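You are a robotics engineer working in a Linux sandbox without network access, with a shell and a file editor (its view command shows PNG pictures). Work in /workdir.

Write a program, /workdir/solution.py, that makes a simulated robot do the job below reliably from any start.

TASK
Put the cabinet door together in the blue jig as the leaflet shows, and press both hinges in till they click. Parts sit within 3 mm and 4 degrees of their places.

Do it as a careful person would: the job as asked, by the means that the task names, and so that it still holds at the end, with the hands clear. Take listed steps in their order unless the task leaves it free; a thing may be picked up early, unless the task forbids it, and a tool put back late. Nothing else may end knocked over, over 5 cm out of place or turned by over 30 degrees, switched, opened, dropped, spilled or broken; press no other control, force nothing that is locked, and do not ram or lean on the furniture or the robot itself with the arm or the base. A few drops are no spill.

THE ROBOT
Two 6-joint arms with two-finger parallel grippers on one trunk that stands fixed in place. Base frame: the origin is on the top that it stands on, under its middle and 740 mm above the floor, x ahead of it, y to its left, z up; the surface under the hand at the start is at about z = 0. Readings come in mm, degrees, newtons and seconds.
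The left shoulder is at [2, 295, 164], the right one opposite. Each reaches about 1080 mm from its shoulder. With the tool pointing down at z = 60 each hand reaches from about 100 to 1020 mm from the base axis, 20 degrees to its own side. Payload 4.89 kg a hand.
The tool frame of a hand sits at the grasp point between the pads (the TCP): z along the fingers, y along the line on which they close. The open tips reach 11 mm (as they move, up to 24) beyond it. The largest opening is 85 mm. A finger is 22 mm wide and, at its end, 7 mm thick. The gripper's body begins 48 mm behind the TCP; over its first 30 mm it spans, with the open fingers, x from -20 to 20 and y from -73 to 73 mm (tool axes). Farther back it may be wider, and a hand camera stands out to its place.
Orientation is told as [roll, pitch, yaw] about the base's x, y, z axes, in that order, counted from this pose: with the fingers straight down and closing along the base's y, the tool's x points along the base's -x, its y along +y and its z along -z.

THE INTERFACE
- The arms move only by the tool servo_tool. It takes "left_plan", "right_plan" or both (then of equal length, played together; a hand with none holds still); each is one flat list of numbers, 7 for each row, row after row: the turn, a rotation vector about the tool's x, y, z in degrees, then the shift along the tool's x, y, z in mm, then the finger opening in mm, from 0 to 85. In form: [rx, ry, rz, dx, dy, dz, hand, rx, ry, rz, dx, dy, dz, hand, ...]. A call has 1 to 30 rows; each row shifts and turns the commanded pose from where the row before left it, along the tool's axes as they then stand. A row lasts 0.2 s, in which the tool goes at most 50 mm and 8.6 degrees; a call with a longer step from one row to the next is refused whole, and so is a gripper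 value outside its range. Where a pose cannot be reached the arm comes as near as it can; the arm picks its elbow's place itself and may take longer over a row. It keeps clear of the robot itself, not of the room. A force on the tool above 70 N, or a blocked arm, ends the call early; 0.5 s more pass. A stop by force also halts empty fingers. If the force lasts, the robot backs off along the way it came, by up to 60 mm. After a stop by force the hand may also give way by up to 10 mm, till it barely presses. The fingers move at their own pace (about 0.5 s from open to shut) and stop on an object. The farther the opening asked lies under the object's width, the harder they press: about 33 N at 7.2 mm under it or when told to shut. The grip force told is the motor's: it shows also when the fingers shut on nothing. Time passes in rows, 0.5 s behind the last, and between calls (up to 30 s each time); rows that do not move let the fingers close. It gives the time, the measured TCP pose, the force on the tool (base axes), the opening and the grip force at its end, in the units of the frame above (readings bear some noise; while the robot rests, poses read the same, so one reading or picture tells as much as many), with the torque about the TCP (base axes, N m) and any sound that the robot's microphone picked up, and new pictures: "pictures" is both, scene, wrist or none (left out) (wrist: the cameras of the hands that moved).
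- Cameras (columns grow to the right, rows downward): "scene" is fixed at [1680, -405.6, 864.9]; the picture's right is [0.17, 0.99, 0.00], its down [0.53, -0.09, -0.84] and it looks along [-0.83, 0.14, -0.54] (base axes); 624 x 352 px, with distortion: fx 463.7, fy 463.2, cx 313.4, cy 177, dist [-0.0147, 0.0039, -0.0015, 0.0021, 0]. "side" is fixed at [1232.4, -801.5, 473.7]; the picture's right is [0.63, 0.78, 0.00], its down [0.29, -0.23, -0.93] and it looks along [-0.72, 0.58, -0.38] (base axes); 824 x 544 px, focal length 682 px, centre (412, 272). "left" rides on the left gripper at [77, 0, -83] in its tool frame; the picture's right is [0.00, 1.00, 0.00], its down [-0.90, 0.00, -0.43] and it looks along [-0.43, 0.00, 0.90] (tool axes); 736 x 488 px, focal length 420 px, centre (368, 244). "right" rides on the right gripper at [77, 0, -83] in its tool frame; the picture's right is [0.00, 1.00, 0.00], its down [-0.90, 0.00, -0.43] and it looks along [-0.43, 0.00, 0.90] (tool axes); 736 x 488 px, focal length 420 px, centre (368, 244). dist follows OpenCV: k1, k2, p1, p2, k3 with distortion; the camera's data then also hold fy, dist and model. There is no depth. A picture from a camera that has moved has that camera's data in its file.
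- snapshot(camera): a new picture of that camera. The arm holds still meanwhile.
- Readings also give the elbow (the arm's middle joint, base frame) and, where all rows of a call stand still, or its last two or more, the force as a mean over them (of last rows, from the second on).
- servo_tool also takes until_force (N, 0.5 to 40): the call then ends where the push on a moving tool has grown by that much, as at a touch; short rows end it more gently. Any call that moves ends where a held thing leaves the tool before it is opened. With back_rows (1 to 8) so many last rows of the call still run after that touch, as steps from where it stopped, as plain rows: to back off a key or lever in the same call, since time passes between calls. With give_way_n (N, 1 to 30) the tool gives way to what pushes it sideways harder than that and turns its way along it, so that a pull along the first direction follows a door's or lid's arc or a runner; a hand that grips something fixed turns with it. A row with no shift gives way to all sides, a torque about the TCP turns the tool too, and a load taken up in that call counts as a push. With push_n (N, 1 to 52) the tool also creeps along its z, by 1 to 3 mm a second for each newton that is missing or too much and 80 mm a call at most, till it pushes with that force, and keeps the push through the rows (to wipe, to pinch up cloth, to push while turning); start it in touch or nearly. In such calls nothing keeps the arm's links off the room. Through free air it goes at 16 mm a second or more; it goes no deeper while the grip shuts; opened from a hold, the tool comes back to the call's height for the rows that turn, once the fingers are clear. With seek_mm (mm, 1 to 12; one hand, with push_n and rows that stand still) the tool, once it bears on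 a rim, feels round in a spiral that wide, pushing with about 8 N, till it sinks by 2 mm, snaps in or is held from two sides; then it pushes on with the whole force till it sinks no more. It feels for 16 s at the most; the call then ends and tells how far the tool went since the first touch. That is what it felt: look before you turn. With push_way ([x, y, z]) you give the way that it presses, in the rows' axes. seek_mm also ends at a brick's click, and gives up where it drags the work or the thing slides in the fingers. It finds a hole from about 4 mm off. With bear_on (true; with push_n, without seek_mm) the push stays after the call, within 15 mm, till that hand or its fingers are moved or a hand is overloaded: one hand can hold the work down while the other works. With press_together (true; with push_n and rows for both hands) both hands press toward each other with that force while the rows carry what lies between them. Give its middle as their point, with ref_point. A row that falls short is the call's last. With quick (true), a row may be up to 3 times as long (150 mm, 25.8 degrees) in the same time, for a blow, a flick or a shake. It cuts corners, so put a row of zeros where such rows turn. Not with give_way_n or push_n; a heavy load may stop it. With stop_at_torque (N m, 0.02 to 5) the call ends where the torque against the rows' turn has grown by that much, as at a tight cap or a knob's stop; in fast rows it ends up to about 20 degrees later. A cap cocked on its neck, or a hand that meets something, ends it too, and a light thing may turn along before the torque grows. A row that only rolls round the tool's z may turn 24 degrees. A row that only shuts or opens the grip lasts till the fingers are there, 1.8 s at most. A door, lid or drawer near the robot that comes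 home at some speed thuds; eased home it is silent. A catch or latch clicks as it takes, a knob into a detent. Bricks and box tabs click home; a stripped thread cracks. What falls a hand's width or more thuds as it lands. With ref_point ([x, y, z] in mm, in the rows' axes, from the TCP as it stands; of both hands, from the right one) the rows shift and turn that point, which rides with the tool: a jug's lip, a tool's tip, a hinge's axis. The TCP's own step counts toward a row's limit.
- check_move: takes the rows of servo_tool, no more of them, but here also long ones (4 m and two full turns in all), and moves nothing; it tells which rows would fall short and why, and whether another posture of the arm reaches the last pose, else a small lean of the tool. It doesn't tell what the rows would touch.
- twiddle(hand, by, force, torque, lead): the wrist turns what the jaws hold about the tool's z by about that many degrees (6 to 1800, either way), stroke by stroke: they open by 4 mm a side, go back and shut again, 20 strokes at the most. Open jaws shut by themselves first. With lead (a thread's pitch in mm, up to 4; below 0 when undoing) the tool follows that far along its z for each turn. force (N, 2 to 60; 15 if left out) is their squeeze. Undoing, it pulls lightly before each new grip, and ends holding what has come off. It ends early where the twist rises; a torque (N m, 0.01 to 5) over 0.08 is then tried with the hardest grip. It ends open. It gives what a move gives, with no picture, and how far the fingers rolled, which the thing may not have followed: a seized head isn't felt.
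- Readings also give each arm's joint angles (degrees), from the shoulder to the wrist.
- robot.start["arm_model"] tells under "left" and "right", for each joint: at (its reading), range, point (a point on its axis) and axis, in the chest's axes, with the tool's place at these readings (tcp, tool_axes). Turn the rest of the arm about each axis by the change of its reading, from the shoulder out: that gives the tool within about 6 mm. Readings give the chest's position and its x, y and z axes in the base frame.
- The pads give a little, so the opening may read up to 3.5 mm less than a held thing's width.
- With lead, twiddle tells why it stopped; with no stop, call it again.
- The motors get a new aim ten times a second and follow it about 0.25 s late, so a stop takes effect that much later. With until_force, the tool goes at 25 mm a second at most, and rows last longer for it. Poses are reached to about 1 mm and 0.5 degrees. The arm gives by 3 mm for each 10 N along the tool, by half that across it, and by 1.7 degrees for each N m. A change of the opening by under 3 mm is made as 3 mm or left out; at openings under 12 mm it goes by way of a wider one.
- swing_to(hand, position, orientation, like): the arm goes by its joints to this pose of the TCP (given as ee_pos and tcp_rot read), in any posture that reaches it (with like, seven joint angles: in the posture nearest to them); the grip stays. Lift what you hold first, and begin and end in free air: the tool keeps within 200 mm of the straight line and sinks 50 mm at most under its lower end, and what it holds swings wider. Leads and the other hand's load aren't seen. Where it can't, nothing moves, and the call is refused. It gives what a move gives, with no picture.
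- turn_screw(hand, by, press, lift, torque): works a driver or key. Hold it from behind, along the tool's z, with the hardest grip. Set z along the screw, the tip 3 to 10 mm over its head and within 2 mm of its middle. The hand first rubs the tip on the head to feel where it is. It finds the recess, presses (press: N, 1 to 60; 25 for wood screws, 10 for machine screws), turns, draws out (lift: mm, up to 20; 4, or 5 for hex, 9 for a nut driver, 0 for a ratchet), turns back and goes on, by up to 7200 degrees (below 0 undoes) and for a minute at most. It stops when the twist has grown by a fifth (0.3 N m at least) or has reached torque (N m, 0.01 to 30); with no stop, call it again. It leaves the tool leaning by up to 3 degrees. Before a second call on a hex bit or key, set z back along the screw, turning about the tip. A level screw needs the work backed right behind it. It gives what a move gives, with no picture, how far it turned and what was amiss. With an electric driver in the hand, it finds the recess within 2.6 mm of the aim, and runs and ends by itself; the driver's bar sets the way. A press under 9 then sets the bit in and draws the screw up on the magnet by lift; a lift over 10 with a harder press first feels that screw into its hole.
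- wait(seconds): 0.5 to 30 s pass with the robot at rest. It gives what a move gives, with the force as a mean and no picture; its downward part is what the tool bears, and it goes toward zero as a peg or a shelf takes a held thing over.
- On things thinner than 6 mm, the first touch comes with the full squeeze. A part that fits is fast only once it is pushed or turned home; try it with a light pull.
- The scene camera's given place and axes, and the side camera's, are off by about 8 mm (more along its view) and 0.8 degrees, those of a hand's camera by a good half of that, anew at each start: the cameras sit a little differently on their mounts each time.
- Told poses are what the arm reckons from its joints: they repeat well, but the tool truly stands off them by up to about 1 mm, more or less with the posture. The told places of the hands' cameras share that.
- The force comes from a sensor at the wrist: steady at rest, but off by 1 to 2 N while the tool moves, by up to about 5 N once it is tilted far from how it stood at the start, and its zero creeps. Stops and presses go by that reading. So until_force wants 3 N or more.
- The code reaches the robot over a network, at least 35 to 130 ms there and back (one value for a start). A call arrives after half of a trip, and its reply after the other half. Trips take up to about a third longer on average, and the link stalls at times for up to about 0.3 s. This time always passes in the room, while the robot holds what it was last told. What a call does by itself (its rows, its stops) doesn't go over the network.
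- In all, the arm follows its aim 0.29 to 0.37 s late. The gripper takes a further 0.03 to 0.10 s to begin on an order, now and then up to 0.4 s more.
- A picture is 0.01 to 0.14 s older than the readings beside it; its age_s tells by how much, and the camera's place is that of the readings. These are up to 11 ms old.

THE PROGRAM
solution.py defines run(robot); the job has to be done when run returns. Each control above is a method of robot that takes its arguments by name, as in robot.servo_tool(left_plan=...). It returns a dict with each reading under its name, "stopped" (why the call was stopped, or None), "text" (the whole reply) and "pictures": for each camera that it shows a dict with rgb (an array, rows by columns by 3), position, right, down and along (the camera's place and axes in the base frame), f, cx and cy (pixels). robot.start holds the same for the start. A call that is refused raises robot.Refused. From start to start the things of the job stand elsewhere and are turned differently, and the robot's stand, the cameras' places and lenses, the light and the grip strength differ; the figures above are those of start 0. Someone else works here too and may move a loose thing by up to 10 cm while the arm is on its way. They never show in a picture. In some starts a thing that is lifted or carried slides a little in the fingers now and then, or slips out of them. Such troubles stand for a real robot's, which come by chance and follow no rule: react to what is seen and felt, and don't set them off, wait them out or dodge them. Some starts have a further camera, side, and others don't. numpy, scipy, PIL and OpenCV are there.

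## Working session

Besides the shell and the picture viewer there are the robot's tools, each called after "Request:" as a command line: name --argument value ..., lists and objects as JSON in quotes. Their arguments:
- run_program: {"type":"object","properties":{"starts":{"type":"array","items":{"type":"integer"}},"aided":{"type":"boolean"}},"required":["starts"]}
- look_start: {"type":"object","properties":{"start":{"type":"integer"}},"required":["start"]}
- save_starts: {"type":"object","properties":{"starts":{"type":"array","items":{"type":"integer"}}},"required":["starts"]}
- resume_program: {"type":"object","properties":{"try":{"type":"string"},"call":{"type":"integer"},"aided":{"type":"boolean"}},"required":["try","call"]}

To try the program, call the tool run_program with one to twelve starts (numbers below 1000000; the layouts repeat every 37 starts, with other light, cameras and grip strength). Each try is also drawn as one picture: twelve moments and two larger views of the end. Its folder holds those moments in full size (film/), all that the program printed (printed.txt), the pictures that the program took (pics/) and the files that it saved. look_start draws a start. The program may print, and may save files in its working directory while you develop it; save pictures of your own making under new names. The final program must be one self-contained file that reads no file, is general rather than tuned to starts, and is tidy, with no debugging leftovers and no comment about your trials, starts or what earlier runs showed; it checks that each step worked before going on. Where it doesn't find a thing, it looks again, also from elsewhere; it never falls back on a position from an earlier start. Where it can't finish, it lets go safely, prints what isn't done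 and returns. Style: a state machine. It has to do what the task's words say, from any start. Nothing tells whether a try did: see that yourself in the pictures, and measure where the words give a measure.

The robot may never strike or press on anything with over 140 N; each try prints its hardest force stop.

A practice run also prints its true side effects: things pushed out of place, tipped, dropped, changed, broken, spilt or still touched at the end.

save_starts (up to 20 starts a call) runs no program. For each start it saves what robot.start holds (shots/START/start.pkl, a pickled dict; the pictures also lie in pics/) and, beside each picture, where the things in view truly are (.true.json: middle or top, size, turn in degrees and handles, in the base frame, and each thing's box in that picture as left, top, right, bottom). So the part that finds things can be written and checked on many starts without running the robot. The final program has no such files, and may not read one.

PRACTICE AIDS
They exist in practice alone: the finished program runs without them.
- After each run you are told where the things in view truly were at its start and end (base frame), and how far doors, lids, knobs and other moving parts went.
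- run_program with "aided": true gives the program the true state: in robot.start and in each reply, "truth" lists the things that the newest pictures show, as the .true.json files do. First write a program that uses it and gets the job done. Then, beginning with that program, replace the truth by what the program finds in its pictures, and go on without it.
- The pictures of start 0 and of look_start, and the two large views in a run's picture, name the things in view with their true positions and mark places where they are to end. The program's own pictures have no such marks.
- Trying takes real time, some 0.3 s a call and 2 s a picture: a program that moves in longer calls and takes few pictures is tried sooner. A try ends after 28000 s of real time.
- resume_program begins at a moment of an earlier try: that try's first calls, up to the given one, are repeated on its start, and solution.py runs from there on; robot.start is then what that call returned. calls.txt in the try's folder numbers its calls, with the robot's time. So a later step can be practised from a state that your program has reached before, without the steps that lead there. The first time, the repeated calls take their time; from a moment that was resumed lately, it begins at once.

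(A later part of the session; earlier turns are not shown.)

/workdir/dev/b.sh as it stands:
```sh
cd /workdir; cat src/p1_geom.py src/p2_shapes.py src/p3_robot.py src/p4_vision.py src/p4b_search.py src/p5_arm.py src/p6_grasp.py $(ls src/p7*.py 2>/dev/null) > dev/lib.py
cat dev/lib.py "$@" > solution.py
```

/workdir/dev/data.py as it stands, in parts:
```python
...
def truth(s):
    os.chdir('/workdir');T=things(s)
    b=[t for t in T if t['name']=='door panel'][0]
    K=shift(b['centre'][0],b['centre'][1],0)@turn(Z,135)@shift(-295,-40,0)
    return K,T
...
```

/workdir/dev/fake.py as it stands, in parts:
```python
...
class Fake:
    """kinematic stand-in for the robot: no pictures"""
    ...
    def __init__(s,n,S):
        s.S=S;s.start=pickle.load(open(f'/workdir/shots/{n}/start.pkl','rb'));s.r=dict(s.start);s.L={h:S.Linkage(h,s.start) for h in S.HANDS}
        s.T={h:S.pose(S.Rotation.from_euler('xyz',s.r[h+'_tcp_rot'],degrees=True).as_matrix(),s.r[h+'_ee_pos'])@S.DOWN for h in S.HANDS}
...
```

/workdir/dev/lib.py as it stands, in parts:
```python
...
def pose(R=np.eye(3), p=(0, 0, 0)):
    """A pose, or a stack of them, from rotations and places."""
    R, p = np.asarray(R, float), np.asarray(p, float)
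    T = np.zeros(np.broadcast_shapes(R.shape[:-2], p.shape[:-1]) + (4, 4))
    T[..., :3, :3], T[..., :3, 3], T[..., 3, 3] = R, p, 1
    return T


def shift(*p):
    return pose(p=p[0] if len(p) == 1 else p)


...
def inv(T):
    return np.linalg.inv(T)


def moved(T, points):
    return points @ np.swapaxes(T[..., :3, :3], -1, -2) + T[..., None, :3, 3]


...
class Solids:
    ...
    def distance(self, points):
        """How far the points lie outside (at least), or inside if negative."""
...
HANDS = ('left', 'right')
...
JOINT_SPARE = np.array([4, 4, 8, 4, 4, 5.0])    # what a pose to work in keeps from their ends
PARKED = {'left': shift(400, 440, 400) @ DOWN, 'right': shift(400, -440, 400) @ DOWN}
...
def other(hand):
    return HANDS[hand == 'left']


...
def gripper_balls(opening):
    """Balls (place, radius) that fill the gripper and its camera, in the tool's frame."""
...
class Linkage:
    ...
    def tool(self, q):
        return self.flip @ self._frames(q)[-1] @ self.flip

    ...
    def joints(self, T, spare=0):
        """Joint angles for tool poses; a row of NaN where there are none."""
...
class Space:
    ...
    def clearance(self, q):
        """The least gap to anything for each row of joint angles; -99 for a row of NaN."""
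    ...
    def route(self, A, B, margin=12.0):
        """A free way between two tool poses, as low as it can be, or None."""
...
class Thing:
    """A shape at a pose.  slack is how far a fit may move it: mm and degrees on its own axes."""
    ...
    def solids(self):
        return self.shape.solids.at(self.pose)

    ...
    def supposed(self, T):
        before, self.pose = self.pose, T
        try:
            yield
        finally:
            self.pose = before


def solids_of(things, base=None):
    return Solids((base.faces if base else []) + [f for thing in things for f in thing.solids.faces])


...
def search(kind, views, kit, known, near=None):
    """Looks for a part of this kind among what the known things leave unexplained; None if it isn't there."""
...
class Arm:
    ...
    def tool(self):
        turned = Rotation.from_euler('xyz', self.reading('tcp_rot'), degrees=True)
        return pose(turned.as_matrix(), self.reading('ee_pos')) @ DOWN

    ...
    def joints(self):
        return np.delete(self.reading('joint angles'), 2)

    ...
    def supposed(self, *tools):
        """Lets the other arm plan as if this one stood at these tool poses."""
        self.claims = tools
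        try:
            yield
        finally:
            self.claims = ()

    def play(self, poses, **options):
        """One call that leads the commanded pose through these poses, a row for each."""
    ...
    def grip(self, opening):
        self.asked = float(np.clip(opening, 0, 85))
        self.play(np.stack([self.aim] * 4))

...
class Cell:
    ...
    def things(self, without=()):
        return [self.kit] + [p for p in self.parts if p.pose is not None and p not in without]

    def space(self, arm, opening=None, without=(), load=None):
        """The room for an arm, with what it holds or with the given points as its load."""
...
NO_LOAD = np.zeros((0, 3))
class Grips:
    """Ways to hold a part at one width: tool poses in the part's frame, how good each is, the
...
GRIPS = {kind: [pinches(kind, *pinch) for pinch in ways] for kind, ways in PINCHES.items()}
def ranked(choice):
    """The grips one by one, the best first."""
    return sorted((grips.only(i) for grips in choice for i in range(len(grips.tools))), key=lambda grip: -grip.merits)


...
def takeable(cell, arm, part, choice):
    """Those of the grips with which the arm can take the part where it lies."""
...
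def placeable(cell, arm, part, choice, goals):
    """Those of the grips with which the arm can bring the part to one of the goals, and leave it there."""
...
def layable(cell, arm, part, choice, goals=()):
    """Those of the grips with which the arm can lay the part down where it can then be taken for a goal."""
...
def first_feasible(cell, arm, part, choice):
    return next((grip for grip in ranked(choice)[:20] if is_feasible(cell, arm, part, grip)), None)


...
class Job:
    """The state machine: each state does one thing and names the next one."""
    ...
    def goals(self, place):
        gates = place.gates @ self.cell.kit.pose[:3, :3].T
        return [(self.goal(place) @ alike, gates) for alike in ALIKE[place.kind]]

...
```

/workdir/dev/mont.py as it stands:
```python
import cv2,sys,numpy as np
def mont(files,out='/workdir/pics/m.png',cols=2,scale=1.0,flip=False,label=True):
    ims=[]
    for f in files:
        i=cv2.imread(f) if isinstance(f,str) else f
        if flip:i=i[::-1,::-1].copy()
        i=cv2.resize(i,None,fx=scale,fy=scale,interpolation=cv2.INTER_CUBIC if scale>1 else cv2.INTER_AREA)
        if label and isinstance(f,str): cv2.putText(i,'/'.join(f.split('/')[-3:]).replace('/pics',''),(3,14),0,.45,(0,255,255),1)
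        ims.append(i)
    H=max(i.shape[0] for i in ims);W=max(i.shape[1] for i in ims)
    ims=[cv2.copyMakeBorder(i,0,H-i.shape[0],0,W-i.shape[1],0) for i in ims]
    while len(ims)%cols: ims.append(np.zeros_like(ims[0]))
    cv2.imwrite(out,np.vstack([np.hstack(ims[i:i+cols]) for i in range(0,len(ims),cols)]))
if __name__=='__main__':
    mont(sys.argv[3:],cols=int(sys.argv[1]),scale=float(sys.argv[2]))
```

```bash
cd /workdir; for r in 01[2-9]_start1; do echo; done; grep -l "bored" runs/01*/printed.txt; grep -n -A28 "choose bored" runs/01[3-9]_start1/printed.txt | grep -v "there\|STATE" | cut -c1-170 | head -120
```

```text
runs/010_start1/printed.txt
runs/011_start1/printed.txt
runs/012_start1/printed.txt
runs/013_start1/printed.txt
runs/014_start1/printed.txt
runs/014_start1/printed.txt:51:choose bored stile [0.] [  0.   40.  215.5]
runs/014_start1/printed.txt-53-   bored stile [  -0.7 -124.8   41.2] x [ 1. -0.  0.] up [ 0. -0.  1.] sup 0.94 695 cover 0.98
runs/014_start1/printed.txt-55-plan line_up 4.92 43.00 [-0.    0.   12.29] [ 0.  0. -1.] [-1.  0. -0.] [  0.    40.2  215.5   -0.    -0.    -0.09]
runs/014_start1/printed.txt-57-still 1.00 96.00 1.00 [ 0.    0.51  0.73 -0.11 -0.05 -0.01]
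runs/014_start1/printed.txt-58-still 1.00 52.00 1.00 [-0.    0.28  0.15 -0.05 -0.01 -0.02]
runs/014_start1/printed.txt-59-gripped 18.70 [ 0.6 -0.4  1. ] [-0.29  0.25  0.3   0.2  -0.04 -0.19]
runs/014_start1/printed.txt-60-lifted 18.70 [ 0.6  0.3 -1.6]
runs/014_start1/printed.txt-63-measured [ 0.46  0.59  0.28 -0.61  0.01  0.12] sup 0.94 362
runs/014_start1/printed.txt-64-gate 0 [ -0.15 -25.94  36.55   0.03  -0.31   0.22]
runs/014_start1/printed.txt-65-lead [  0.06 -24.31  34.15   0.03  -0.31   0.22] [-0.07 -0.21  0.1 ] [ 0.04 -0.02 -0.01] 
runs/014_start1/printed.txt-66-lead [ -0.29 -21.7   32.05   0.03  -0.31   0.22] [-0.07 -0.35  0.7 ] [ 0.03 -0.   -0.01] 
runs/014_start1/printed.txt-67-lead [  0.47 -19.21  30.25  -0.27   0.09   0.22] [ 0.14 -0.    0.9 ] [-0.03  0.    0.01] 
runs/014_start1/printed.txt-68-lead [ -0.02 -17.02  28.15  -0.27   0.09   0.22] [ 0.07 -0.64  0.9 ] [ 0.07 -0.01 -0.  ] 
runs/014_start1/printed.txt-69-lead [ -0.44 -15.04  26.55  -0.27   0.09   0.22] [ 0.64 -0.5   0.8 ] [0.06 0.07 0.01] 
runs/014_start1/printed.txt-70-lead [  0.19 -12.28  24.25  -0.27   0.09   0.22] [ 0.57 -0.71  0.1 ] [0.08 0.06 0.01] 
runs/014_start1/printed.txt-71-lead [ -0.23 -10.02  21.05  -0.27   0.09   0.22] [ 0.5  -0.35  0.7 ] [0.03 0.06 0.02] 
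runs/014_start1/printed.txt-72-lead [-0.52 -7.61 19.16 -0.27  0.09  0.22] [ 0.42 -0.57  0.8 ] [ 0.06  0.05 -0.01] 
runs/014_start1/printed.txt-73-lead [ 0.05 -4.92 16.86 -0.27  0.09  0.22] [-0.07 -0.21  0.4 ] [ 0.01 -0.01  0.01] 
runs/014_start1/printed.txt-74-lead [ 0.12 -3.44 15.26 -0.27  0.09  0.22] [ 0.   -0.43  1.3 ] [ 0.05 -0.01 -0.  ] 
runs/014_start1/printed.txt-75-lead [-0.16 -0.89 12.96 -0.27  0.09  0.22] [ 0.   -0.42  0.5 ] [ 0.08 -0.01  0.01] 
runs/014_start1/printed.txt-76-measured [ 0.12 -0.28 -0.59  0.31 -0.05 -0.04] sup 0.94 820
runs/014_start1/printed.txt-77-gate 1 [-0.61 -0.36 12.97  0.03  0.04 -0.09]
runs/014_start1/printed.txt-79-mouth [-0.68  0.28 10.57  0.03  0.04  0.01]
```

```bash
cd /workdir; cat >> dev/data.py <<'E'
def job_at(run,call,state='*'):
    import re
    d=pickle.load(open(sorted(glob.glob(f'/workdir/runs/{run}/s{call:03d}_{state}.pkl'),key=os.path.getmtime)[-1],'rb'))
    n=int(re.search(r'start(\d+)',run)[1])%37
    job=Job(Fake(n if n<27 else 0,S));c=job.cell;allp=job.places+job.stands
    c.kit.pose,c.mounts,c.parts=d['kit'],d['mounts'],[Thing(*p) for p in d['parts']]
    at=lambda L,i:None if i is None else L[i]
    for p,i in zip(job.places,d['fitted']): p.part=at(c.parts,i)
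    for h,(aim,asked,held,grasp,width) in d['arms'].items():
        a=c.arms[h];c.robot.T[h]=aim;a.aim,a.asked=aim,(width if held is not None else asked);a.play(aim[None])
        a.held,a.grasp,a.width=at(c.parts,held),grasp,width
    job.part,job.target,job.place,job.alike=at(c.parts,d.get('part')),at(allp,d.get('target')),at(allp,d.get('place')),d.get('alike')
    job.worker,job.watcher=c.arms[d['worker']],c.arms[other(d['worker'])]
    if d.get('grip'): job.grip=Grips(**d['grip'])
    if d.get('then'): job.then=getattr(job,d['then'])
    for p,k in zip(job.places,d.get('clicked',[])): p.clicked=k
    job.in_doubt=False
    return job
E
sed -i "s/s.r=dict(s.start);s.L/s.r=dict(s.start,stopped=None);s.L/" dev/fake.py
sh dev/b.sh; cat > dev/t3.py <<'E'
from data import *
j=job_at('020_start2',300);c=j.cell;a=j.worker
T,g=j.grip.goal;B=shift(g[0])@T@inv(a.grasp)
sp=c.space(a);way=sp.route(a.tool,B);P=inv(c.kit.pose)@a.linkage.tool(way)@a.grasp
pts=np.vstack([j.part.shape.edges,j.part.shape.skin]);so=solids_of(c.things([j.part]))
for q,p in list(zip(way,P))[::4]: print(p[:3,3],sp.clearance(q),so.distance(moved(c.kit.pose@p,pts)).min())
E
python dev/t3.py; grep -n "^30[0-3]" runs/020_start2/calls.txt | cut -c1-200
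```

```text
[294.93  40.01 108.88] [13.31] 13.26437
[294.92  40.   132.33] [24.86] 24.859436
[294.92  39.98 155.77] [24.85] 24.85559
[294.91  39.96 179.22] [24.85] 24.851776
[294.91  39.95 202.67] [24.96] 24.858643
[294.91  39.93 226.12] [24.95] 24.87619
[294.9   39.92 249.57] [24.95] 24.893768
[294.9   39.9  273.02] [24.95] 24.911316
[284.82  35.62 279.03] [22.73] 22.02835
[264.37  27.82 279.32] [33.28] 30.06894
[243.55  21.03 279.62] [43.42] 40.643463
[222.41  15.26 279.91] [43.54] 43.12848
[201.    10.53 280.21] [39.12] 34.032288
[179.38   6.85 280.51] [25.23] 16.859344
[157.6    4.24 280.81] [24.46] -5.183243
[135.7    2.71 281.11] [24.73] 8.1571045
[113.75   2.25 281.41] [25.] 23.91629
[ 91.79   2.87 281.71] [25.27] 24.1922
[ 69.88   4.58 282.01] [34.09] 30.305145
[ 48.06   7.36 282.31] [34.38] 33.379517
[ 26.4   11.21 282.62] [30.99] 30.987244
[  4.94  16.13 282.92] [25.27] 25.275055
300:300 630.8 s servo_tool
301:301 636.2 s servo_tool
302:302 641.5 s servo_tool
303:303 643.2 s servo_tool
```

```bash
cd /workdir; cat > dev/t3.py <<'E'
from data import *
j=job_at('020_start0',520,'plan');c=j.cell;p=j.part
print(inv(c.kit.pose)@p.pose)
for h in HANDS:
  a=c.arms[h];w=c.arms[other(h)]
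  with w.supposed(PARKED[w.hand]):
    tk=takeable(c,a,p,GRIPS['rail'])
    print(h,[(g.axis,len(g.tools)) for g in tk])
    for g in ranked(tk)[:12]: print('   ',g.axis,g.merits,g.openings,g.tools[:3,3],g.tools[:3,2],g.tools[:3,0])
    for pl in [j.target]+j.stands[:2]:
        ch=placeable(c,a,p,tk,j.goals(pl));print(' place',pl.pose[:3,3],[len(g.tools) for g in ch],first_feasible(c,a,p,ch))
    t=time.time();ch=layable(c,a,p,tk,j.goals(j.target));print(' lay',len(ch),first_feasible(c,a,p,ch),time.time()-t)
    t=time.time();ch=layable(c,a,p,tk);print(' lay any',len(ch),first_feasible(c,a,p,ch),time.time()-t)
E
python dev/t3.py
```

```text
[[  -0.8    -0.     -0.6  -231.15]
 [  -0.6    -0.      0.8    59.21]
 [  -0.      1.      0.     21.29]
 [   0.      0.      0.      1.  ]]
left []
 place [121.6  40.  134. ] [] None
 place [  0.  40. 134.] [] None
 place [  0.  40. 134.] [] None
 lay 0 None 0.8520712852478027
 lay any 0 None 0.11020183563232422
right []
 place [121.6  40.  134. ] [] None
 place [  0.  40. 134.] [] None
 place [  0.  40. 134.] [] None
 lay 0 None 1.1867713928222656
 lay any 0 None 0.1071784496307373
```

View /workdir/runs/020_start0/d36_locate.jpg

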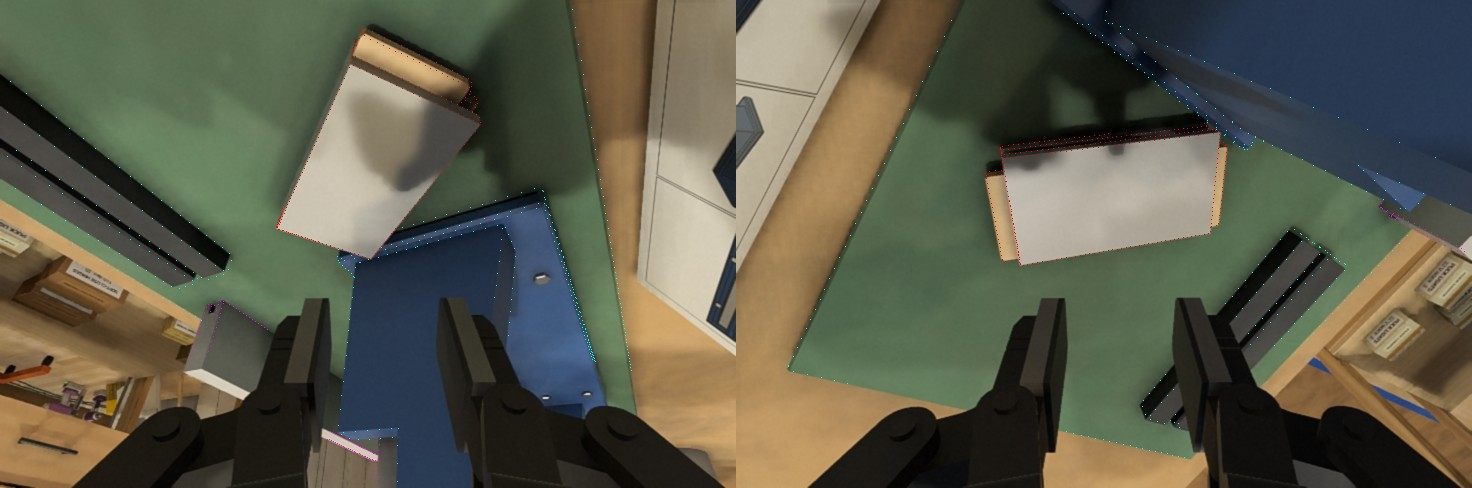

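```bash
cd /workdir; cat > dev/t3.py <<'E'
from data import *
j=job_at('020_start0',520,'plan');c=j.cell;p=j.part
a=c.arms['right'];w=c.arms['left']
g=GRIPS['rail'][0];tools=p.pose@g.tools
print(len(tools),[ (t.kind,(inv(c.kit.pose)@t.pose)[:3,3]) for t in c.things()])
sp=c.space(a,57,[p],NO_LOAD)
q=sp.linkage.joints(tools,JOINT_SPARE);ok=~np.isnan(q).any(1);cl=sp.clearance(q);print(ok.sum(),np.sort(cl)[::-1][:20])
hb=gripper_balls(57);d=sp.solids.distance(moved(tools,hb[:,:3]))-hb[:,3];print(np.sort(d.min(1))[::-1][:20])
for i in np.argsort(-d.min(1))[:10]:
    k=d[i].argmin();print(g.tools[i,:3,3],g.tools[i,:3,2],g.tools[i,:3,0],d[i,k],hb[k],moved(inv(c.kit.pose)@tools[i],hb[k:k+1,:3]),cl[i],q[i])
E
python dev/t3.py
```

```text
1196 [('kit', array([ 0.,  0., -0.])), ('panel', array([293.99,  40.01,  74.8 ])), ('plain stile', array([ 0.25, 40.84, 52.95])), ('bored stile', array([  -1.39, -124.72,   40.3 ])), ('rail', array([-121.74,   40.43,  134.89])), ('rail', array([-231.15,   59.21,   21.29])), ('hinge', array([ 233.99, -109.89,   26.76])), ('hinge', array([ 381.41, -131.76,   31.87]))]
1174 [-2.38 -2.38 -4.32 -4.32 -5.56 -5.56 -6.72 -6.72 -7.6  -7.6  -8.09 -8.09 -8.4  -8.4  -8.41 -8.41 -8.42 -8.42 -8.42 -8.42]
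[14.32 13.27  8.82  8.81  8.76  8.75  8.45  8.44  6.8   6.8   6.79  6.79  6.77  6.77  6.75  6.75  6.73  6.73  5.75  5.75]
[ 0.   24.98 34.  ] [ 0. -1.  0.] [0. 0. 1.] 14.324620056152344 [ -7.5  -32.1   16.18   3.7 ] [[-272.75   61.02   30.02]] -25.636547088623047 [ -18.12   21.4   112.28  133.52   90.13 -100.09]
[ 0.   24.98 26.  ] [ 0. -1.  0.] [0. 0. 1.] 13.2662353515625 [-11.   62.7 -70.    8.5] [[-190.27  108.58  116.52]] -20.11272430419922 [-17.28  21.46 112.18 133.48  90.12 -99.25]
[ 0.   19.48 34.  ] [ 0. -1.  0.] [0. 0. 1.] 8.8246639251709 [ -7.5  -32.1   16.18   3.7 ] [[-272.74   61.04   24.52]] -28.040435791015625 [ -18.12   21.95  112.53  134.33   90.13 -100.09]
[ 0.   19.48 26.  ] [ 0. -1.  0.] [0. 0. 1.] 8.808935928344727 [ -7.5  -32.1   16.18   3.7 ] [[-267.93   54.65   24.51]] -22.51668930053711 [-17.28  22.02 112.43 134.29  90.12 -99.25]
[ 0.   24.98 34.  ] [ 0. -1.  0.] [ 0. -0. -1.] 8.75628662109375 [ 84.   0. -99.  24.] [[-201.26   18.82  145.17]] -25.636547088623047 [-18.12  21.4  112.28 133.52  90.13  79.91]
[ 0.   19.48 34.  ] [ 0. -1.  0.] [ 0. -0. -1.] 8.74737548828125 [ 84.   0. -99.  24.] [[-201.25   18.84  139.67]] -28.040435791015625 [-18.12  21.95 112.53 134.33  90.13  79.91]
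[ 0.   24.98 18.  ] [ 0. -1.  0.] [0. 0. 1.] 8.45074462890625 [-11.   62.7 -70.    8.5] [[-185.45  102.19  116.5 ]] -14.553543090820312 [-16.44  21.54 112.06 133.44  90.12 -98.41]
[ 0.   19.48 18.  ] [ 0. -1.  0.] [0. 0. 1.] 8.44183349609375 [-11.   62.7 -70.    8.5] [[-185.44  102.21  111.  ]] -16.957550048828125 [-16.44  22.1  112.31 134.25  90.12 -98.41]
[ 0.   18.82 39.04] [ 0.   -0.97 -0.26] [ 0.   -0.26  0.97] 6.801766204833984 [  7.5  -32.1   16.18   3.7 ] [[-282.13   73.5    22.5 ]] -39.771514892578125 [ -25.13   22.04  112.61  130.     75.82 -107.65]
[ 0.   18.82 39.04] [ 0.   -0.97 -0.26] [ 0.    0.26 -0.97] 6.801766204833984 [-7.5  32.1  16.18  3.7 ] [[-282.13   73.5    22.5 ]] -39.771514892578125 [-25.13  22.04 112.61 130.    75.82  72.35]
```

```bash
cd /workdir; cat lay.py | head -30; cat > dev/t3.py <<'E'
from data import *
for s in range(27):
    K,T=truth(s)
    for t in T:
        if 'leaflet' in t['name']: print(s,K[:2,3],moved(inv(K),np.array([t['centre']]))[0],t['yaw']-135,{k:v for k,v in t.items() if k not in('name','centre','yaw')})
E
python dev/t3.py | cut -c1-250
```

```text
import json,glob,numpy as np,pickle,sys
def things(s):
    T={}
    for f in glob.glob(f'shots/{s}/pics/*.true.json'):
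        for t in json.load(open(f))['things']:
            T[(t['name'],tuple(t['centre']))]=t
    return list(T.values())
if __name__=='__main__':
  for s in range(int(sys.argv[1]),int(sys.argv[2])):
    T=things(s); st=pickle.load(open(f'shots/{s}/start.pkl','rb'))
    b=([t for t in T if t['name']=='door kit board']+[dict(centre=[534,-187,17],yaw=135,size='??')])[0]
    j=([t for t in T if t['name']=='door jig']+[dict(centre=0,yaw=0)])[0]
    print('---',s,list(st['pictures']),'board',b['centre'],b['yaw'],b['size'],'jig',j['centre'],j['yaw'],'L',st['left_ee_pos'],'R',st['right_ee_pos'], 'scene',st['pictures']['scene']['position'])
    a=np.radians(b['yaw']);R=np.array([[np.cos(a),np.sin(a)],[-np.sin(a),np.cos(a)]])
    for t in sorted(T,key=lambda t:t['name']):
        if t is b: continue
        p=R@(np.array(t['centre'][:2])-b['centre'][:2])
        print('   %-15s %7.0f %7.0f z %4.0f yaw %5.0f tilt %3.0f'%(t['name'],*p,t['centre'][2],(t['yaw']-b['yaw']+180)%360-180,t['tilt']),t['size'],t['foot_top_z'],{k:v for k,v in t.items() if k not in('name','centre','size','yaw','tilt','foot_top_z','box')} or '')
0 [ 498.88 -222.31] [-248.77  286.78  133.  ] -4.0 {'size': [420.0, 193.0, 265.0], 'tilt': 0, 'foot_top_z': [0.0, 265.0]}
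1 [ 533.88 -187.31] [-253.01  281.12  133.  ] -6.0 {'size': [420.0, 193.0, 265.0], 'tilt': 0, 'foot_top_z': [0.0, 265.0]}
2 [ 462.88 -187.31] [-358.37  284.66  133.  ] -4.0 {'size': [420.0, 193.0, 265.0], 'tilt': 0, 'foot_top_z': [0.0, 265.0]}
3 [ 462.88 -187.31] [-308.87  294.56  133.  ] -2.0 {'size': [420.0, 193.0, 265.0], 'tilt': 0, 'foot_top_z': [0.0, 265.0]}
4 [ 533.88 -187.31] [-280.58  290.32  133.  ] 5.0 {'size': [420.0, 193.0, 265.0], 'tilt': 0, 'foot_top_z': [0.0, 265.0]}
4 [ 533.88 -187.31] [-185.13  521.54  133.  ] -180.0 {'size': [420.0, 193.0, 265.0], 'tilt': 0, 'foot_top_z': [0.0, 265.0]}
5 [ 533.88 -187.31] [-310.28  287.49  133.  ] -1.0 {'size': [420.0, 193.0, 265.0], 'tilt': 0, 'foot_top_z': [0.0, 265.0]}
6 [ 533.88 -258.31] [-225.43  273.35  133.  ] -2.0 {'size': [420.0, 193.0, 265.0], 'tilt': 0, 'foot_top_z': [0.0, 265.0]}
7 [ 568.88 -222.31] [-220.48  286.78  133.  ] 4.0 {'size': [420.0, 193.0, 265.0], 'tilt': 0, 'foot_top_z': [0.0, 265.0]}
7 [ 568.88 -222.31] [-185.83  520.83  133.  ] -180.0 {'size': [420.0, 193.0, 265.0], 'tilt': 0, 'foot_top_z': [0.0, 265.0]}
8 [ 498.88 -152.31] [-329.38  259.91  133.  ] 0.0 {'size': [420.0, 193.0, 265.0], 'tilt': 0, 'foot_top_z': [0.0, 265.0]}
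9 [ 533.88 -187.31] [-240.99  281.83  133.  ] 3.0 {'size': [420.0, 193.0, 265.0], 'tilt': 0, 'foot_top_z': [0.0, 265.0]}
10 [ 462.88 -187.31] [-352.    298.09  133.  ] 2.0 {'size': [420.0, 193.0, 265.0], 'tilt': 0, 'foot_top_z': [0.0, 265.0]}
12 [ 533.88 -187.31] [-344.93  307.99  133.  ] 1.0 {'size': [420.0, 193.0, 265.0], 'tilt': 0, 'foot_top_z': [0.0, 265.0]}
12 [ 533.88 -187.31] [-185.13  521.54  133.  ] -180.0 {'size': [420.0, 193.0, 265.0], 'tilt': 0, 'foot_top_z': [0.0, 265.0]}
13 [ 462.88 -187.31] [-315.23  281.12  133.  ] 1.0 {'size': [420.0, 193.0, 265.0], 'tilt': 0, 'foot_top_z': [0.0, 265.0]}
14 [ 462.88 -187.31] [-315.23  296.68  133.  ] 2.0 {'size': [420.0, 193.0, 265.0], 'tilt': 0, 'foot_top_z': [0.0, 265.0]}
15 [ 533.88 -187.31] [-369.68  276.17  133.  ] 4.0 {'size': [420.0, 193.0, 265.0], 'tilt': 0, 'foot_top_z': [0.0, 265.0]}
16 [ 498.88 -222.31] [-355.54  283.24  133.  ] -4.0 {'size': [420.0, 193.0, 265.0], 'tilt': 0, 'foot_top_z': [0.0, 265.0]}
16 [ 498.88 -222.31] [-185.13  521.54  133.  ] -180.0 {'size': [420.0, 193.0, 265.0], 'tilt': 0, 'foot_top_z': [0.0, 265.0]}
17 [ 533.88 -187.31] [-289.78  278.29  133.  ] -4.0 {'size': [420.0, 193.0, 265.0], 'tilt': 0, 'foot_top_z': [0.0, 265.0]}
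18 [ 533.88 -187.31] [-352.71  280.42  133.  ] -1.0 {'size': [420.0, 193.0, 265.0], 'tilt': 0, 'foot_top_z': [0.0, 265.0]}
19 [ 498.88 -152.31] [-298.97  284.66  133.  ] -2.0 {'size': [420.0, 193.0, 265.0], 'tilt': 0, 'foot_top_z': [0.0, 265.0]}
20 [ 533.88 -187.31] [-346.35  268.4   133.  ] 0.0 {'size': [420.0, 193.0, 265.0], 'tilt': 0, 'foot_top_z': [0.0, 265.0]}
20 [ 533.88 -187.31] [-185.13  521.54  133.  ] -180.0 {'size': [420.0, 193.0, 265.0], 'tilt': 0, 'foot_top_z': [0.0, 265.0]}
21 [ 533.88 -187.31] [-339.27  286.78  133.  ] 4.0 {'size': [420.0, 193.0, 265.0], 'tilt': 0, 'foot_top_z': [0.0, 265.0]}
22 [ 533.88 -187.31] [-358.37  294.56  133.  ] 5.0 {'size': [420.0, 193.0, 265.0], 'tilt': 0, 'foot_top_z': [0.0, 265.0]}
23 [ 533.88 -187.31] [-272.1   271.93  133.  ] -2.0 {'size': [420.0, 193.0, 265.0], 'tilt': 0, 'foot_top_z': [0.0, 265.0]}
24 [ 462.88 -187.31] [-344.93  285.37  133.  ] 5.0 {'size': [420.0, 193.0, 265.0], 'tilt': 0, 'foot_top_z': [0.0, 265.0]}
25 [ 533.88 -187.31] [-346.35  291.02  133.  ] -4.0 {'size': [420.0, 193.0, 265.0], 'tilt': 0, 'foot_top_z': [0.0, 265.0]}
26 [ 568.88 -222.31] [-364.02  290.32  133.  ] -6.0 {'size': [420.0, 193.0, 265.0], 'tilt': 0, 'foot_top_z': [0.0, 265.0]}
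```

View /workdir/start0/pics/000_side.png

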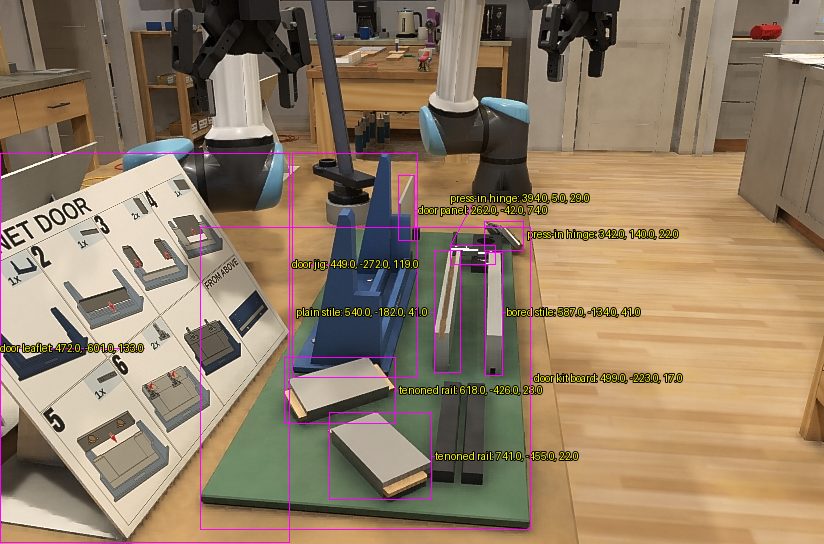

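```bash
cd /workdir; wc -l src/*.py dev/*.py; cat src/p1_geom.py src/p2_shapes.py
```

```text
   188 src/p1_geom.py
    73 src/p2_shapes.py
   207 src/p3_robot.py
   268 src/p4_vision.py
   215 src/p4b_search.py
   243 src/p5_arm.py
   191 src/p6_grasp.py
   565 src/p7_job.py
    40 dev/base.py
    63 dev/bk.py
    13 dev/c1.py
    12 dev/c2.py
    12 dev/c3.py
    13 dev/c4.py
    12 dev/c5.py
    13 dev/c6.py
    12 dev/c7.py
    72 dev/data.py
    81 dev/dbg.py
    24 dev/e1.py
    38 dev/e2.py
    44 dev/e3.py
     4 dev/ed.py
    29 dev/fake.py
     7 dev/h1.py
    23 dev/kin0.py
  1950 dev/lib.py
    28 dev/m1.py
    11 dev/m1b.py
    23 dev/m2.py
    37 dev/m3.py
    22 dev/m4.py
    95 dev/meas.py
    15 dev/mont.py
     3 dev/p1.py
    19 dev/p2.py
    13 dev/p3.py
    11 dev/res.py
    20 dev/t1.py
    21 dev/t2.py
     5 dev/t3.py
     9 dev/w1.py
    34 dev/x1.py
    19 dev/x2.py
  4797 total
"""Assembles the cabinet door in the blue jig and presses both hinges in.

Lengths are in mm, angles in degrees, forces in N; a pose is a 4x4 matrix.
The kit's frame lies under the middle of the green board: x along the jig,
y toward the jig's back, z up.  One hand works while the other one watches.
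"""
import contextlib
import itertools

import cv2
import numpy as np
from scipy.spatial import ConvexHull, cKDTree
from scipy.spatial.distance import cdist
from scipy.spatial.transform import Rotation

RNG = np.random.default_rng(1)
X, Y, Z = np.eye(3)


# ---------------------------------------------------------------- geometry

def unit(v):
    v = np.asarray(v, float)
    return v / np.maximum(np.linalg.norm(v, axis=-1, keepdims=True), 1e-12)


def pose(R=np.eye(3), p=(0, 0, 0)):
    """A pose, or a stack of them, from rotations and places."""
    R, p = np.asarray(R, float), np.asarray(p, float)
    T = np.zeros(np.broadcast_shapes(R.shape[:-2], p.shape[:-1]) + (4, 4))
    T[..., :3, :3], T[..., :3, 3], T[..., 3, 3] = R, p, 1
    return T


def shift(*p):
    return pose(p=p[0] if len(p) == 1 else p)


def turn(axis, angle):
    vector = np.multiply.outer(np.asarray(angle, float), unit(axis))
    return pose(Rotation.from_rotvec(vector, degrees=True).as_matrix())


def axes(z, x, p=(0, 0, 0)):
    """The pose with this z axis whose x axis comes nearest to x."""
    z = unit(z)
    y = unit(np.cross(z, x))
    return pose(np.stack([np.cross(y, z), y, z], -1), p)


def inv(T):
    return np.linalg.inv(T)


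def moved(T, points):
    return points @ np.swapaxes(T[..., :3, :3], -1, -2) + T[..., None, :3, 3]


def from_step(step):
    """The pose of a step: a shift and a rotation vector."""
    step = np.asarray(step, float)
    return pose(Rotation.from_rotvec(step[..., 3:], degrees=True).as_matrix(), step[..., :3])


def to_step(T):
    return np.concatenate([T[..., :3, 3], Rotation.from_matrix(T[..., :3, :3]).as_rotvec(degrees=True)], -1)


def gap(A, B):
    """The distance and the angle between two poses."""
    step = to_step(inv(A) @ B)
    return np.linalg.norm(step[..., :3], axis=-1), np.linalg.norm(step[..., 3:], axis=-1)


def between(A, B, shares):
    return A @ from_step(np.multiply.outer(shares, to_step(inv(A) @ B)))


def box(x, y, z):
    return np.array(list(itertools.product(x, y, z)), float)


def prism(axis, span, outline):
    return np.array([np.insert(np.array(p, float), axis, s) for s in span for p in outline])


def ring(x, y, radius, count=24):
    a = (np.arange(count) + 0.5) * 2 * np.pi / count
    return np.c_[x + radius * np.cos(a), y + radius * np.sin(a)]


def spaced(a, b, step):
    """Points along the line from a to b."""
    n = max(1, int(round(np.linalg.norm(np.subtract(b, a)) / step)))
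    return a + np.outer((np.arange(n) + 0.5) / n, np.subtract(b, a))


class Solids:
    """A union of convex solids, each given by the planes of its faces."""

    def __init__(self, faces):
        self.faces = list(faces)
        self.planes = np.vstack(self.faces)
        self.first = np.cumsum([0] + [len(f) for f in self.faces[:-1]])

    @classmethod
    def around(cls, clouds):
        return cls(np.unique(ConvexHull(c).equations.round(5), axis=0) for c in clouds)

    def at(self, T):
        back = inv(T)
        return Solids(f @ back for f in self.faces)

    def __add__(self, other):
        return Solids(self.faces + other.faces)

    def near(self, points, reach):
        """Only the solids that come within reach of the points."""
        close = [f for f in self.faces if (points @ f[:, :3].T + f[:, 3]).max(1).min() < reach]
        return Solids(close or self.faces[:1])

    def distance(self, points):
        """How far the points lie outside (at least), or inside if negative."""
        flat = points.reshape(-1, 3).astype(np.float32).T
        least = np.full(flat.shape[1], np.inf, np.float32)
        for f in self.faces:
            f = f.astype(np.float32)
            np.minimum(least, (f[:, :3] @ flat + f[:, 3:]).max(0), out=least)
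        return least.reshape(points.shape[:-1])

    def hit(self, origin, rays, grown=0.0):
        """Per ray: the share of its length at which it enters a solid, and which solid."""
        rays = rays.astype(np.float32).T
        nearest = np.full(rays.shape[1], np.inf, np.float32)
        which = np.full(rays.shape[1], -1)
        for i, f in enumerate(self.faces):
            slope = f[:, :3].astype(np.float32) @ rays
            slope[slope == 0] = 1e-9
            t = (grown - f[:, :3] @ origin - f[:, 3]).astype(np.float32)[:, None] / slope
            enter = np.where(slope < 0, t, 0).max(0)
            met = (enter < np.where(slope > 0, t, np.inf).min(0)) & (enter < nearest)
            nearest[met], which[met] = enter[met], i
        return nearest, which


class Shape:
    """A thing's solids, with points on its edges and on its faces.

    marks are outlines that show on a face: (corner points, the face's normal).
    """

    def __init__(self, clouds, step, marks=()):
        self.solids = Solids.around(clouds)
        self.corners = np.vstack(clouds)
        rows = []
        for cloud in clouds:
            hull = ConvexHull(cloud)
            normals = hull.equations[:, :3]
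            for i, k in itertools.product(range(len(normals)), range(3)):
                j = hull.neighbors[i, k]
                if j > i and normals[i] @ normals[j] < 0.95:
                    a, b = cloud[np.delete(hull.simplices[i], k)]
                    rows += [(p, unit(b - a), normals[i], normals[j]) for p in spaced(a, b, step)]
        rows = np.array(rows)
        a = np.arange(24)[:, None] * np.pi / 12 + 0.1
        across = np.cross(rows[:, 1], rows[:, 2])
        around = rows[:, None, 0] + 0.1 * (rows[:, None, 2] * np.cos(a) + across[:, None] * np.sin(a))
        filled = (self.solids.distance(around) < 0).mean(1)
        rows = list(rows[(abs(filled - 0.5) > 0.02) & (filled < 0.9)])
        for outline, normal in marks:
            for a, b in zip(outline, np.roll(outline, 1, 0)):
                rows += [(p, unit(b - a), normal, normal) for p in spaced(a, b, step)]
        rows = np.array(rows, float)
        self.edges, self.tangents, self.sides = rows[:, 0], rows[:, 1], rows[:, 2:]
        self.skin, self.normals = self._cover(clouds)
        self.middle = (self.corners.min(0) + self.corners.max(0)) / 2
        self.outline = RNG.permutation(len(rows))
        self.step, self.weights = step, np.ones(len(rows))

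    def _cover(self, clouds, count=600):
        hulls = [ConvexHull(c) for c in clouds]
        triangles = np.vstack([h.points[h.simplices] for h in hulls])
        normals = np.vstack([h.equations[:, :3] for h in hulls])
        area = np.linalg.norm(np.cross(*(triangles[:, 1:] - triangles[:, :1]).swapaxes(0, 1)), axis=1)
        pick = RNG.choice(len(area), count, p=area / area.sum())
        points = np.einsum('nk,nkj->nj', RNG.dirichlet([1, 1, 1], count), triangles[pick])
        outer = self.solids.distance(points + 0.3 * normals[pick]) > 0
        return points[outer], normals[pick][outer]


# ---------------------------------------------------------------- the kit

SIDES = (-1, 1)
DOOR_Y = 40.0            # the door's middle plane in the jig
BOARD_Z = 12.0
SLOT_Z = 24.0            # the floor of the jig's slot
BORE_X, BORE_Z = 85.0, 6.0
PANEL_CLIPS = shift(295, DOOR_Y, 73.5)


def kit_solids():
    """The board, the jig, and the dark holders on the board: hinge holder, rail rack, panel clips."""
    y = DOOR_Y
    board = [box((-410, 410), (-160, 160), (0, 12))]
    jig = [np.vstack([box((-175, 175), (8, 133), (12, 22.5)), box((-173.5, 173.5), (9.5, 131.5), (SLOT_Z,))])]
    holders = [box((195, 365), (-140, -84.5), (12, 26)), box((195, 365), (-52.5, -44.5), (12, 28))]
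    for s in SIDES:
        jig += [prism(0, (-168.5, 168.5), [(y + s * 9.9, SLOT_Z), (y + s * 22, SLOT_Z), (y + s * 22, 52.3),
                                           (y + s * 12.9, 52.3), (y + s * 9.9, 46)]),
                prism(1, (y - 22, y + 9.9), [(s * 150.5, SLOT_Z), (s * 168.5, SLOT_Z), (s * 168.5, 124.2),
                                             (s * 154.5, 124.2), (s * 150.5, 116)]),
                prism(0, (s * 141, s * 168.5), [(y + 9.9, SLOT_Z), (110, SLOT_Z), (64, 226.4),
                                                (y + 13.9, 226.4), (y + 9.9, 218)])]
        holders += [box((-365, -195), (-90 + s * 4.5, -90 + s * 25), (12, 26.3))]
        holders += [box((x - 9, x + 9), (y + s * 3.5, y + s * 17.5), (12, 34)) for x in (225, 365)]
    return board, jig, holders


def stile_shape(groove, bored):
    """x runs along it, y through it; the groove lies toward z times groove."""
    clouds = [box((-150, 150), (-9.5, 9.5), (-28.5 * groove, 19 * groove))]
    clouds += [box((-150, 150), (s * 3.4, s * 9.5), (19 * groove, 28.5 * groove)) for s in SIDES]
    marks = []
    for s in SIDES if bored else ():
        holes = [ring(s * BORE_X, BORE_Z, 17.5)] + [ring(s * BORE_X + d, BORE_Z - 9.5, 4, 8) for d in (-22.5, 22.5)]
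        marks += [(prism(1, (-9.5,), hole), -Y) for hole in holes]
    shape = Shape(clouds, 4, marks)
    shape.weights[(shape.sides[:, 0] == shape.sides[:, 1]).all(1)] = 3
    return shape


def rail_shape():
    """z runs along it, y through it; the groove lies toward -x."""
    clouds = [box((-19, 28.5), (-9.5, 9.5), (-53, 53))]
    for s in SIDES:
        clouds += [box((-28.5, -19), (s * 3.4, s * 9.5), (-53, 53)),
                   box((-19, 28.4), (-3, 3), (s * 53, s * 61.6))]
    shape = Shape(clouds, 2.5)
    # The tenons' ends tell on which side the groove lies.
    shape.weights[(abs(shape.edges[:, 2]) > 53.5) & (abs(shape.edges[:, 0]) > 18.5)] = 5
    return shape


def hinge_shape():
    """The origin is the cup's middle under the flange; x runs along the arm, z out of the door."""
    clouds = [prism(2, (-11.5, 0), ring(0, 0, 17, 20)),
              prism(2, (0, 1.2), ring(0, 0, 18.3, 24)),
              box((-17.8, -1.4), (-31, 31), (0, 1.2)),
              box((-0.3, 13), (-5, 5), (1.2, 11.3)),
              np.vstack([box((12.6, 63.6), (-7.9, 7.9), (2.5, 14.5)), box((13.8, 62.6), (-6.2, 6.2), (17,))])]
    clouds += [prism(2, (-11, 0), ring(-9.5, s * 22.5, 3.7, 8)) for s in SIDES]
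    patch = prism(2, (1.2,), [(-10, -10), (-10, 10), (14, 10), (14, -10)])
    return Shape(clouds, 2, [(patch, Z)])


KIT = Shape(sum(kit_solids(), []), 7)
KIT_COLOURS = np.repeat(np.arange(3), [len(group) for group in kit_solids()])
SHAPES = {'plain stile': stile_shape(1, False), 'bored stile': stile_shape(-1, True), 'rail': rail_shape(),
          'panel': Shape([box((-101.5, 101.5), (-2.8, 2.8), (-61.5, 61.5))], 4), 'hinge': hinge_shape()}
TABLE = Solids([np.array([[0, 0, 1.0, 0], [0, -1, 0, -215]])])
LEAFLET_SPACE = Solids.around([prism(0, (-620, 10), [(160, 0), (290, 270), (640, 270), (640, 0)])])
```

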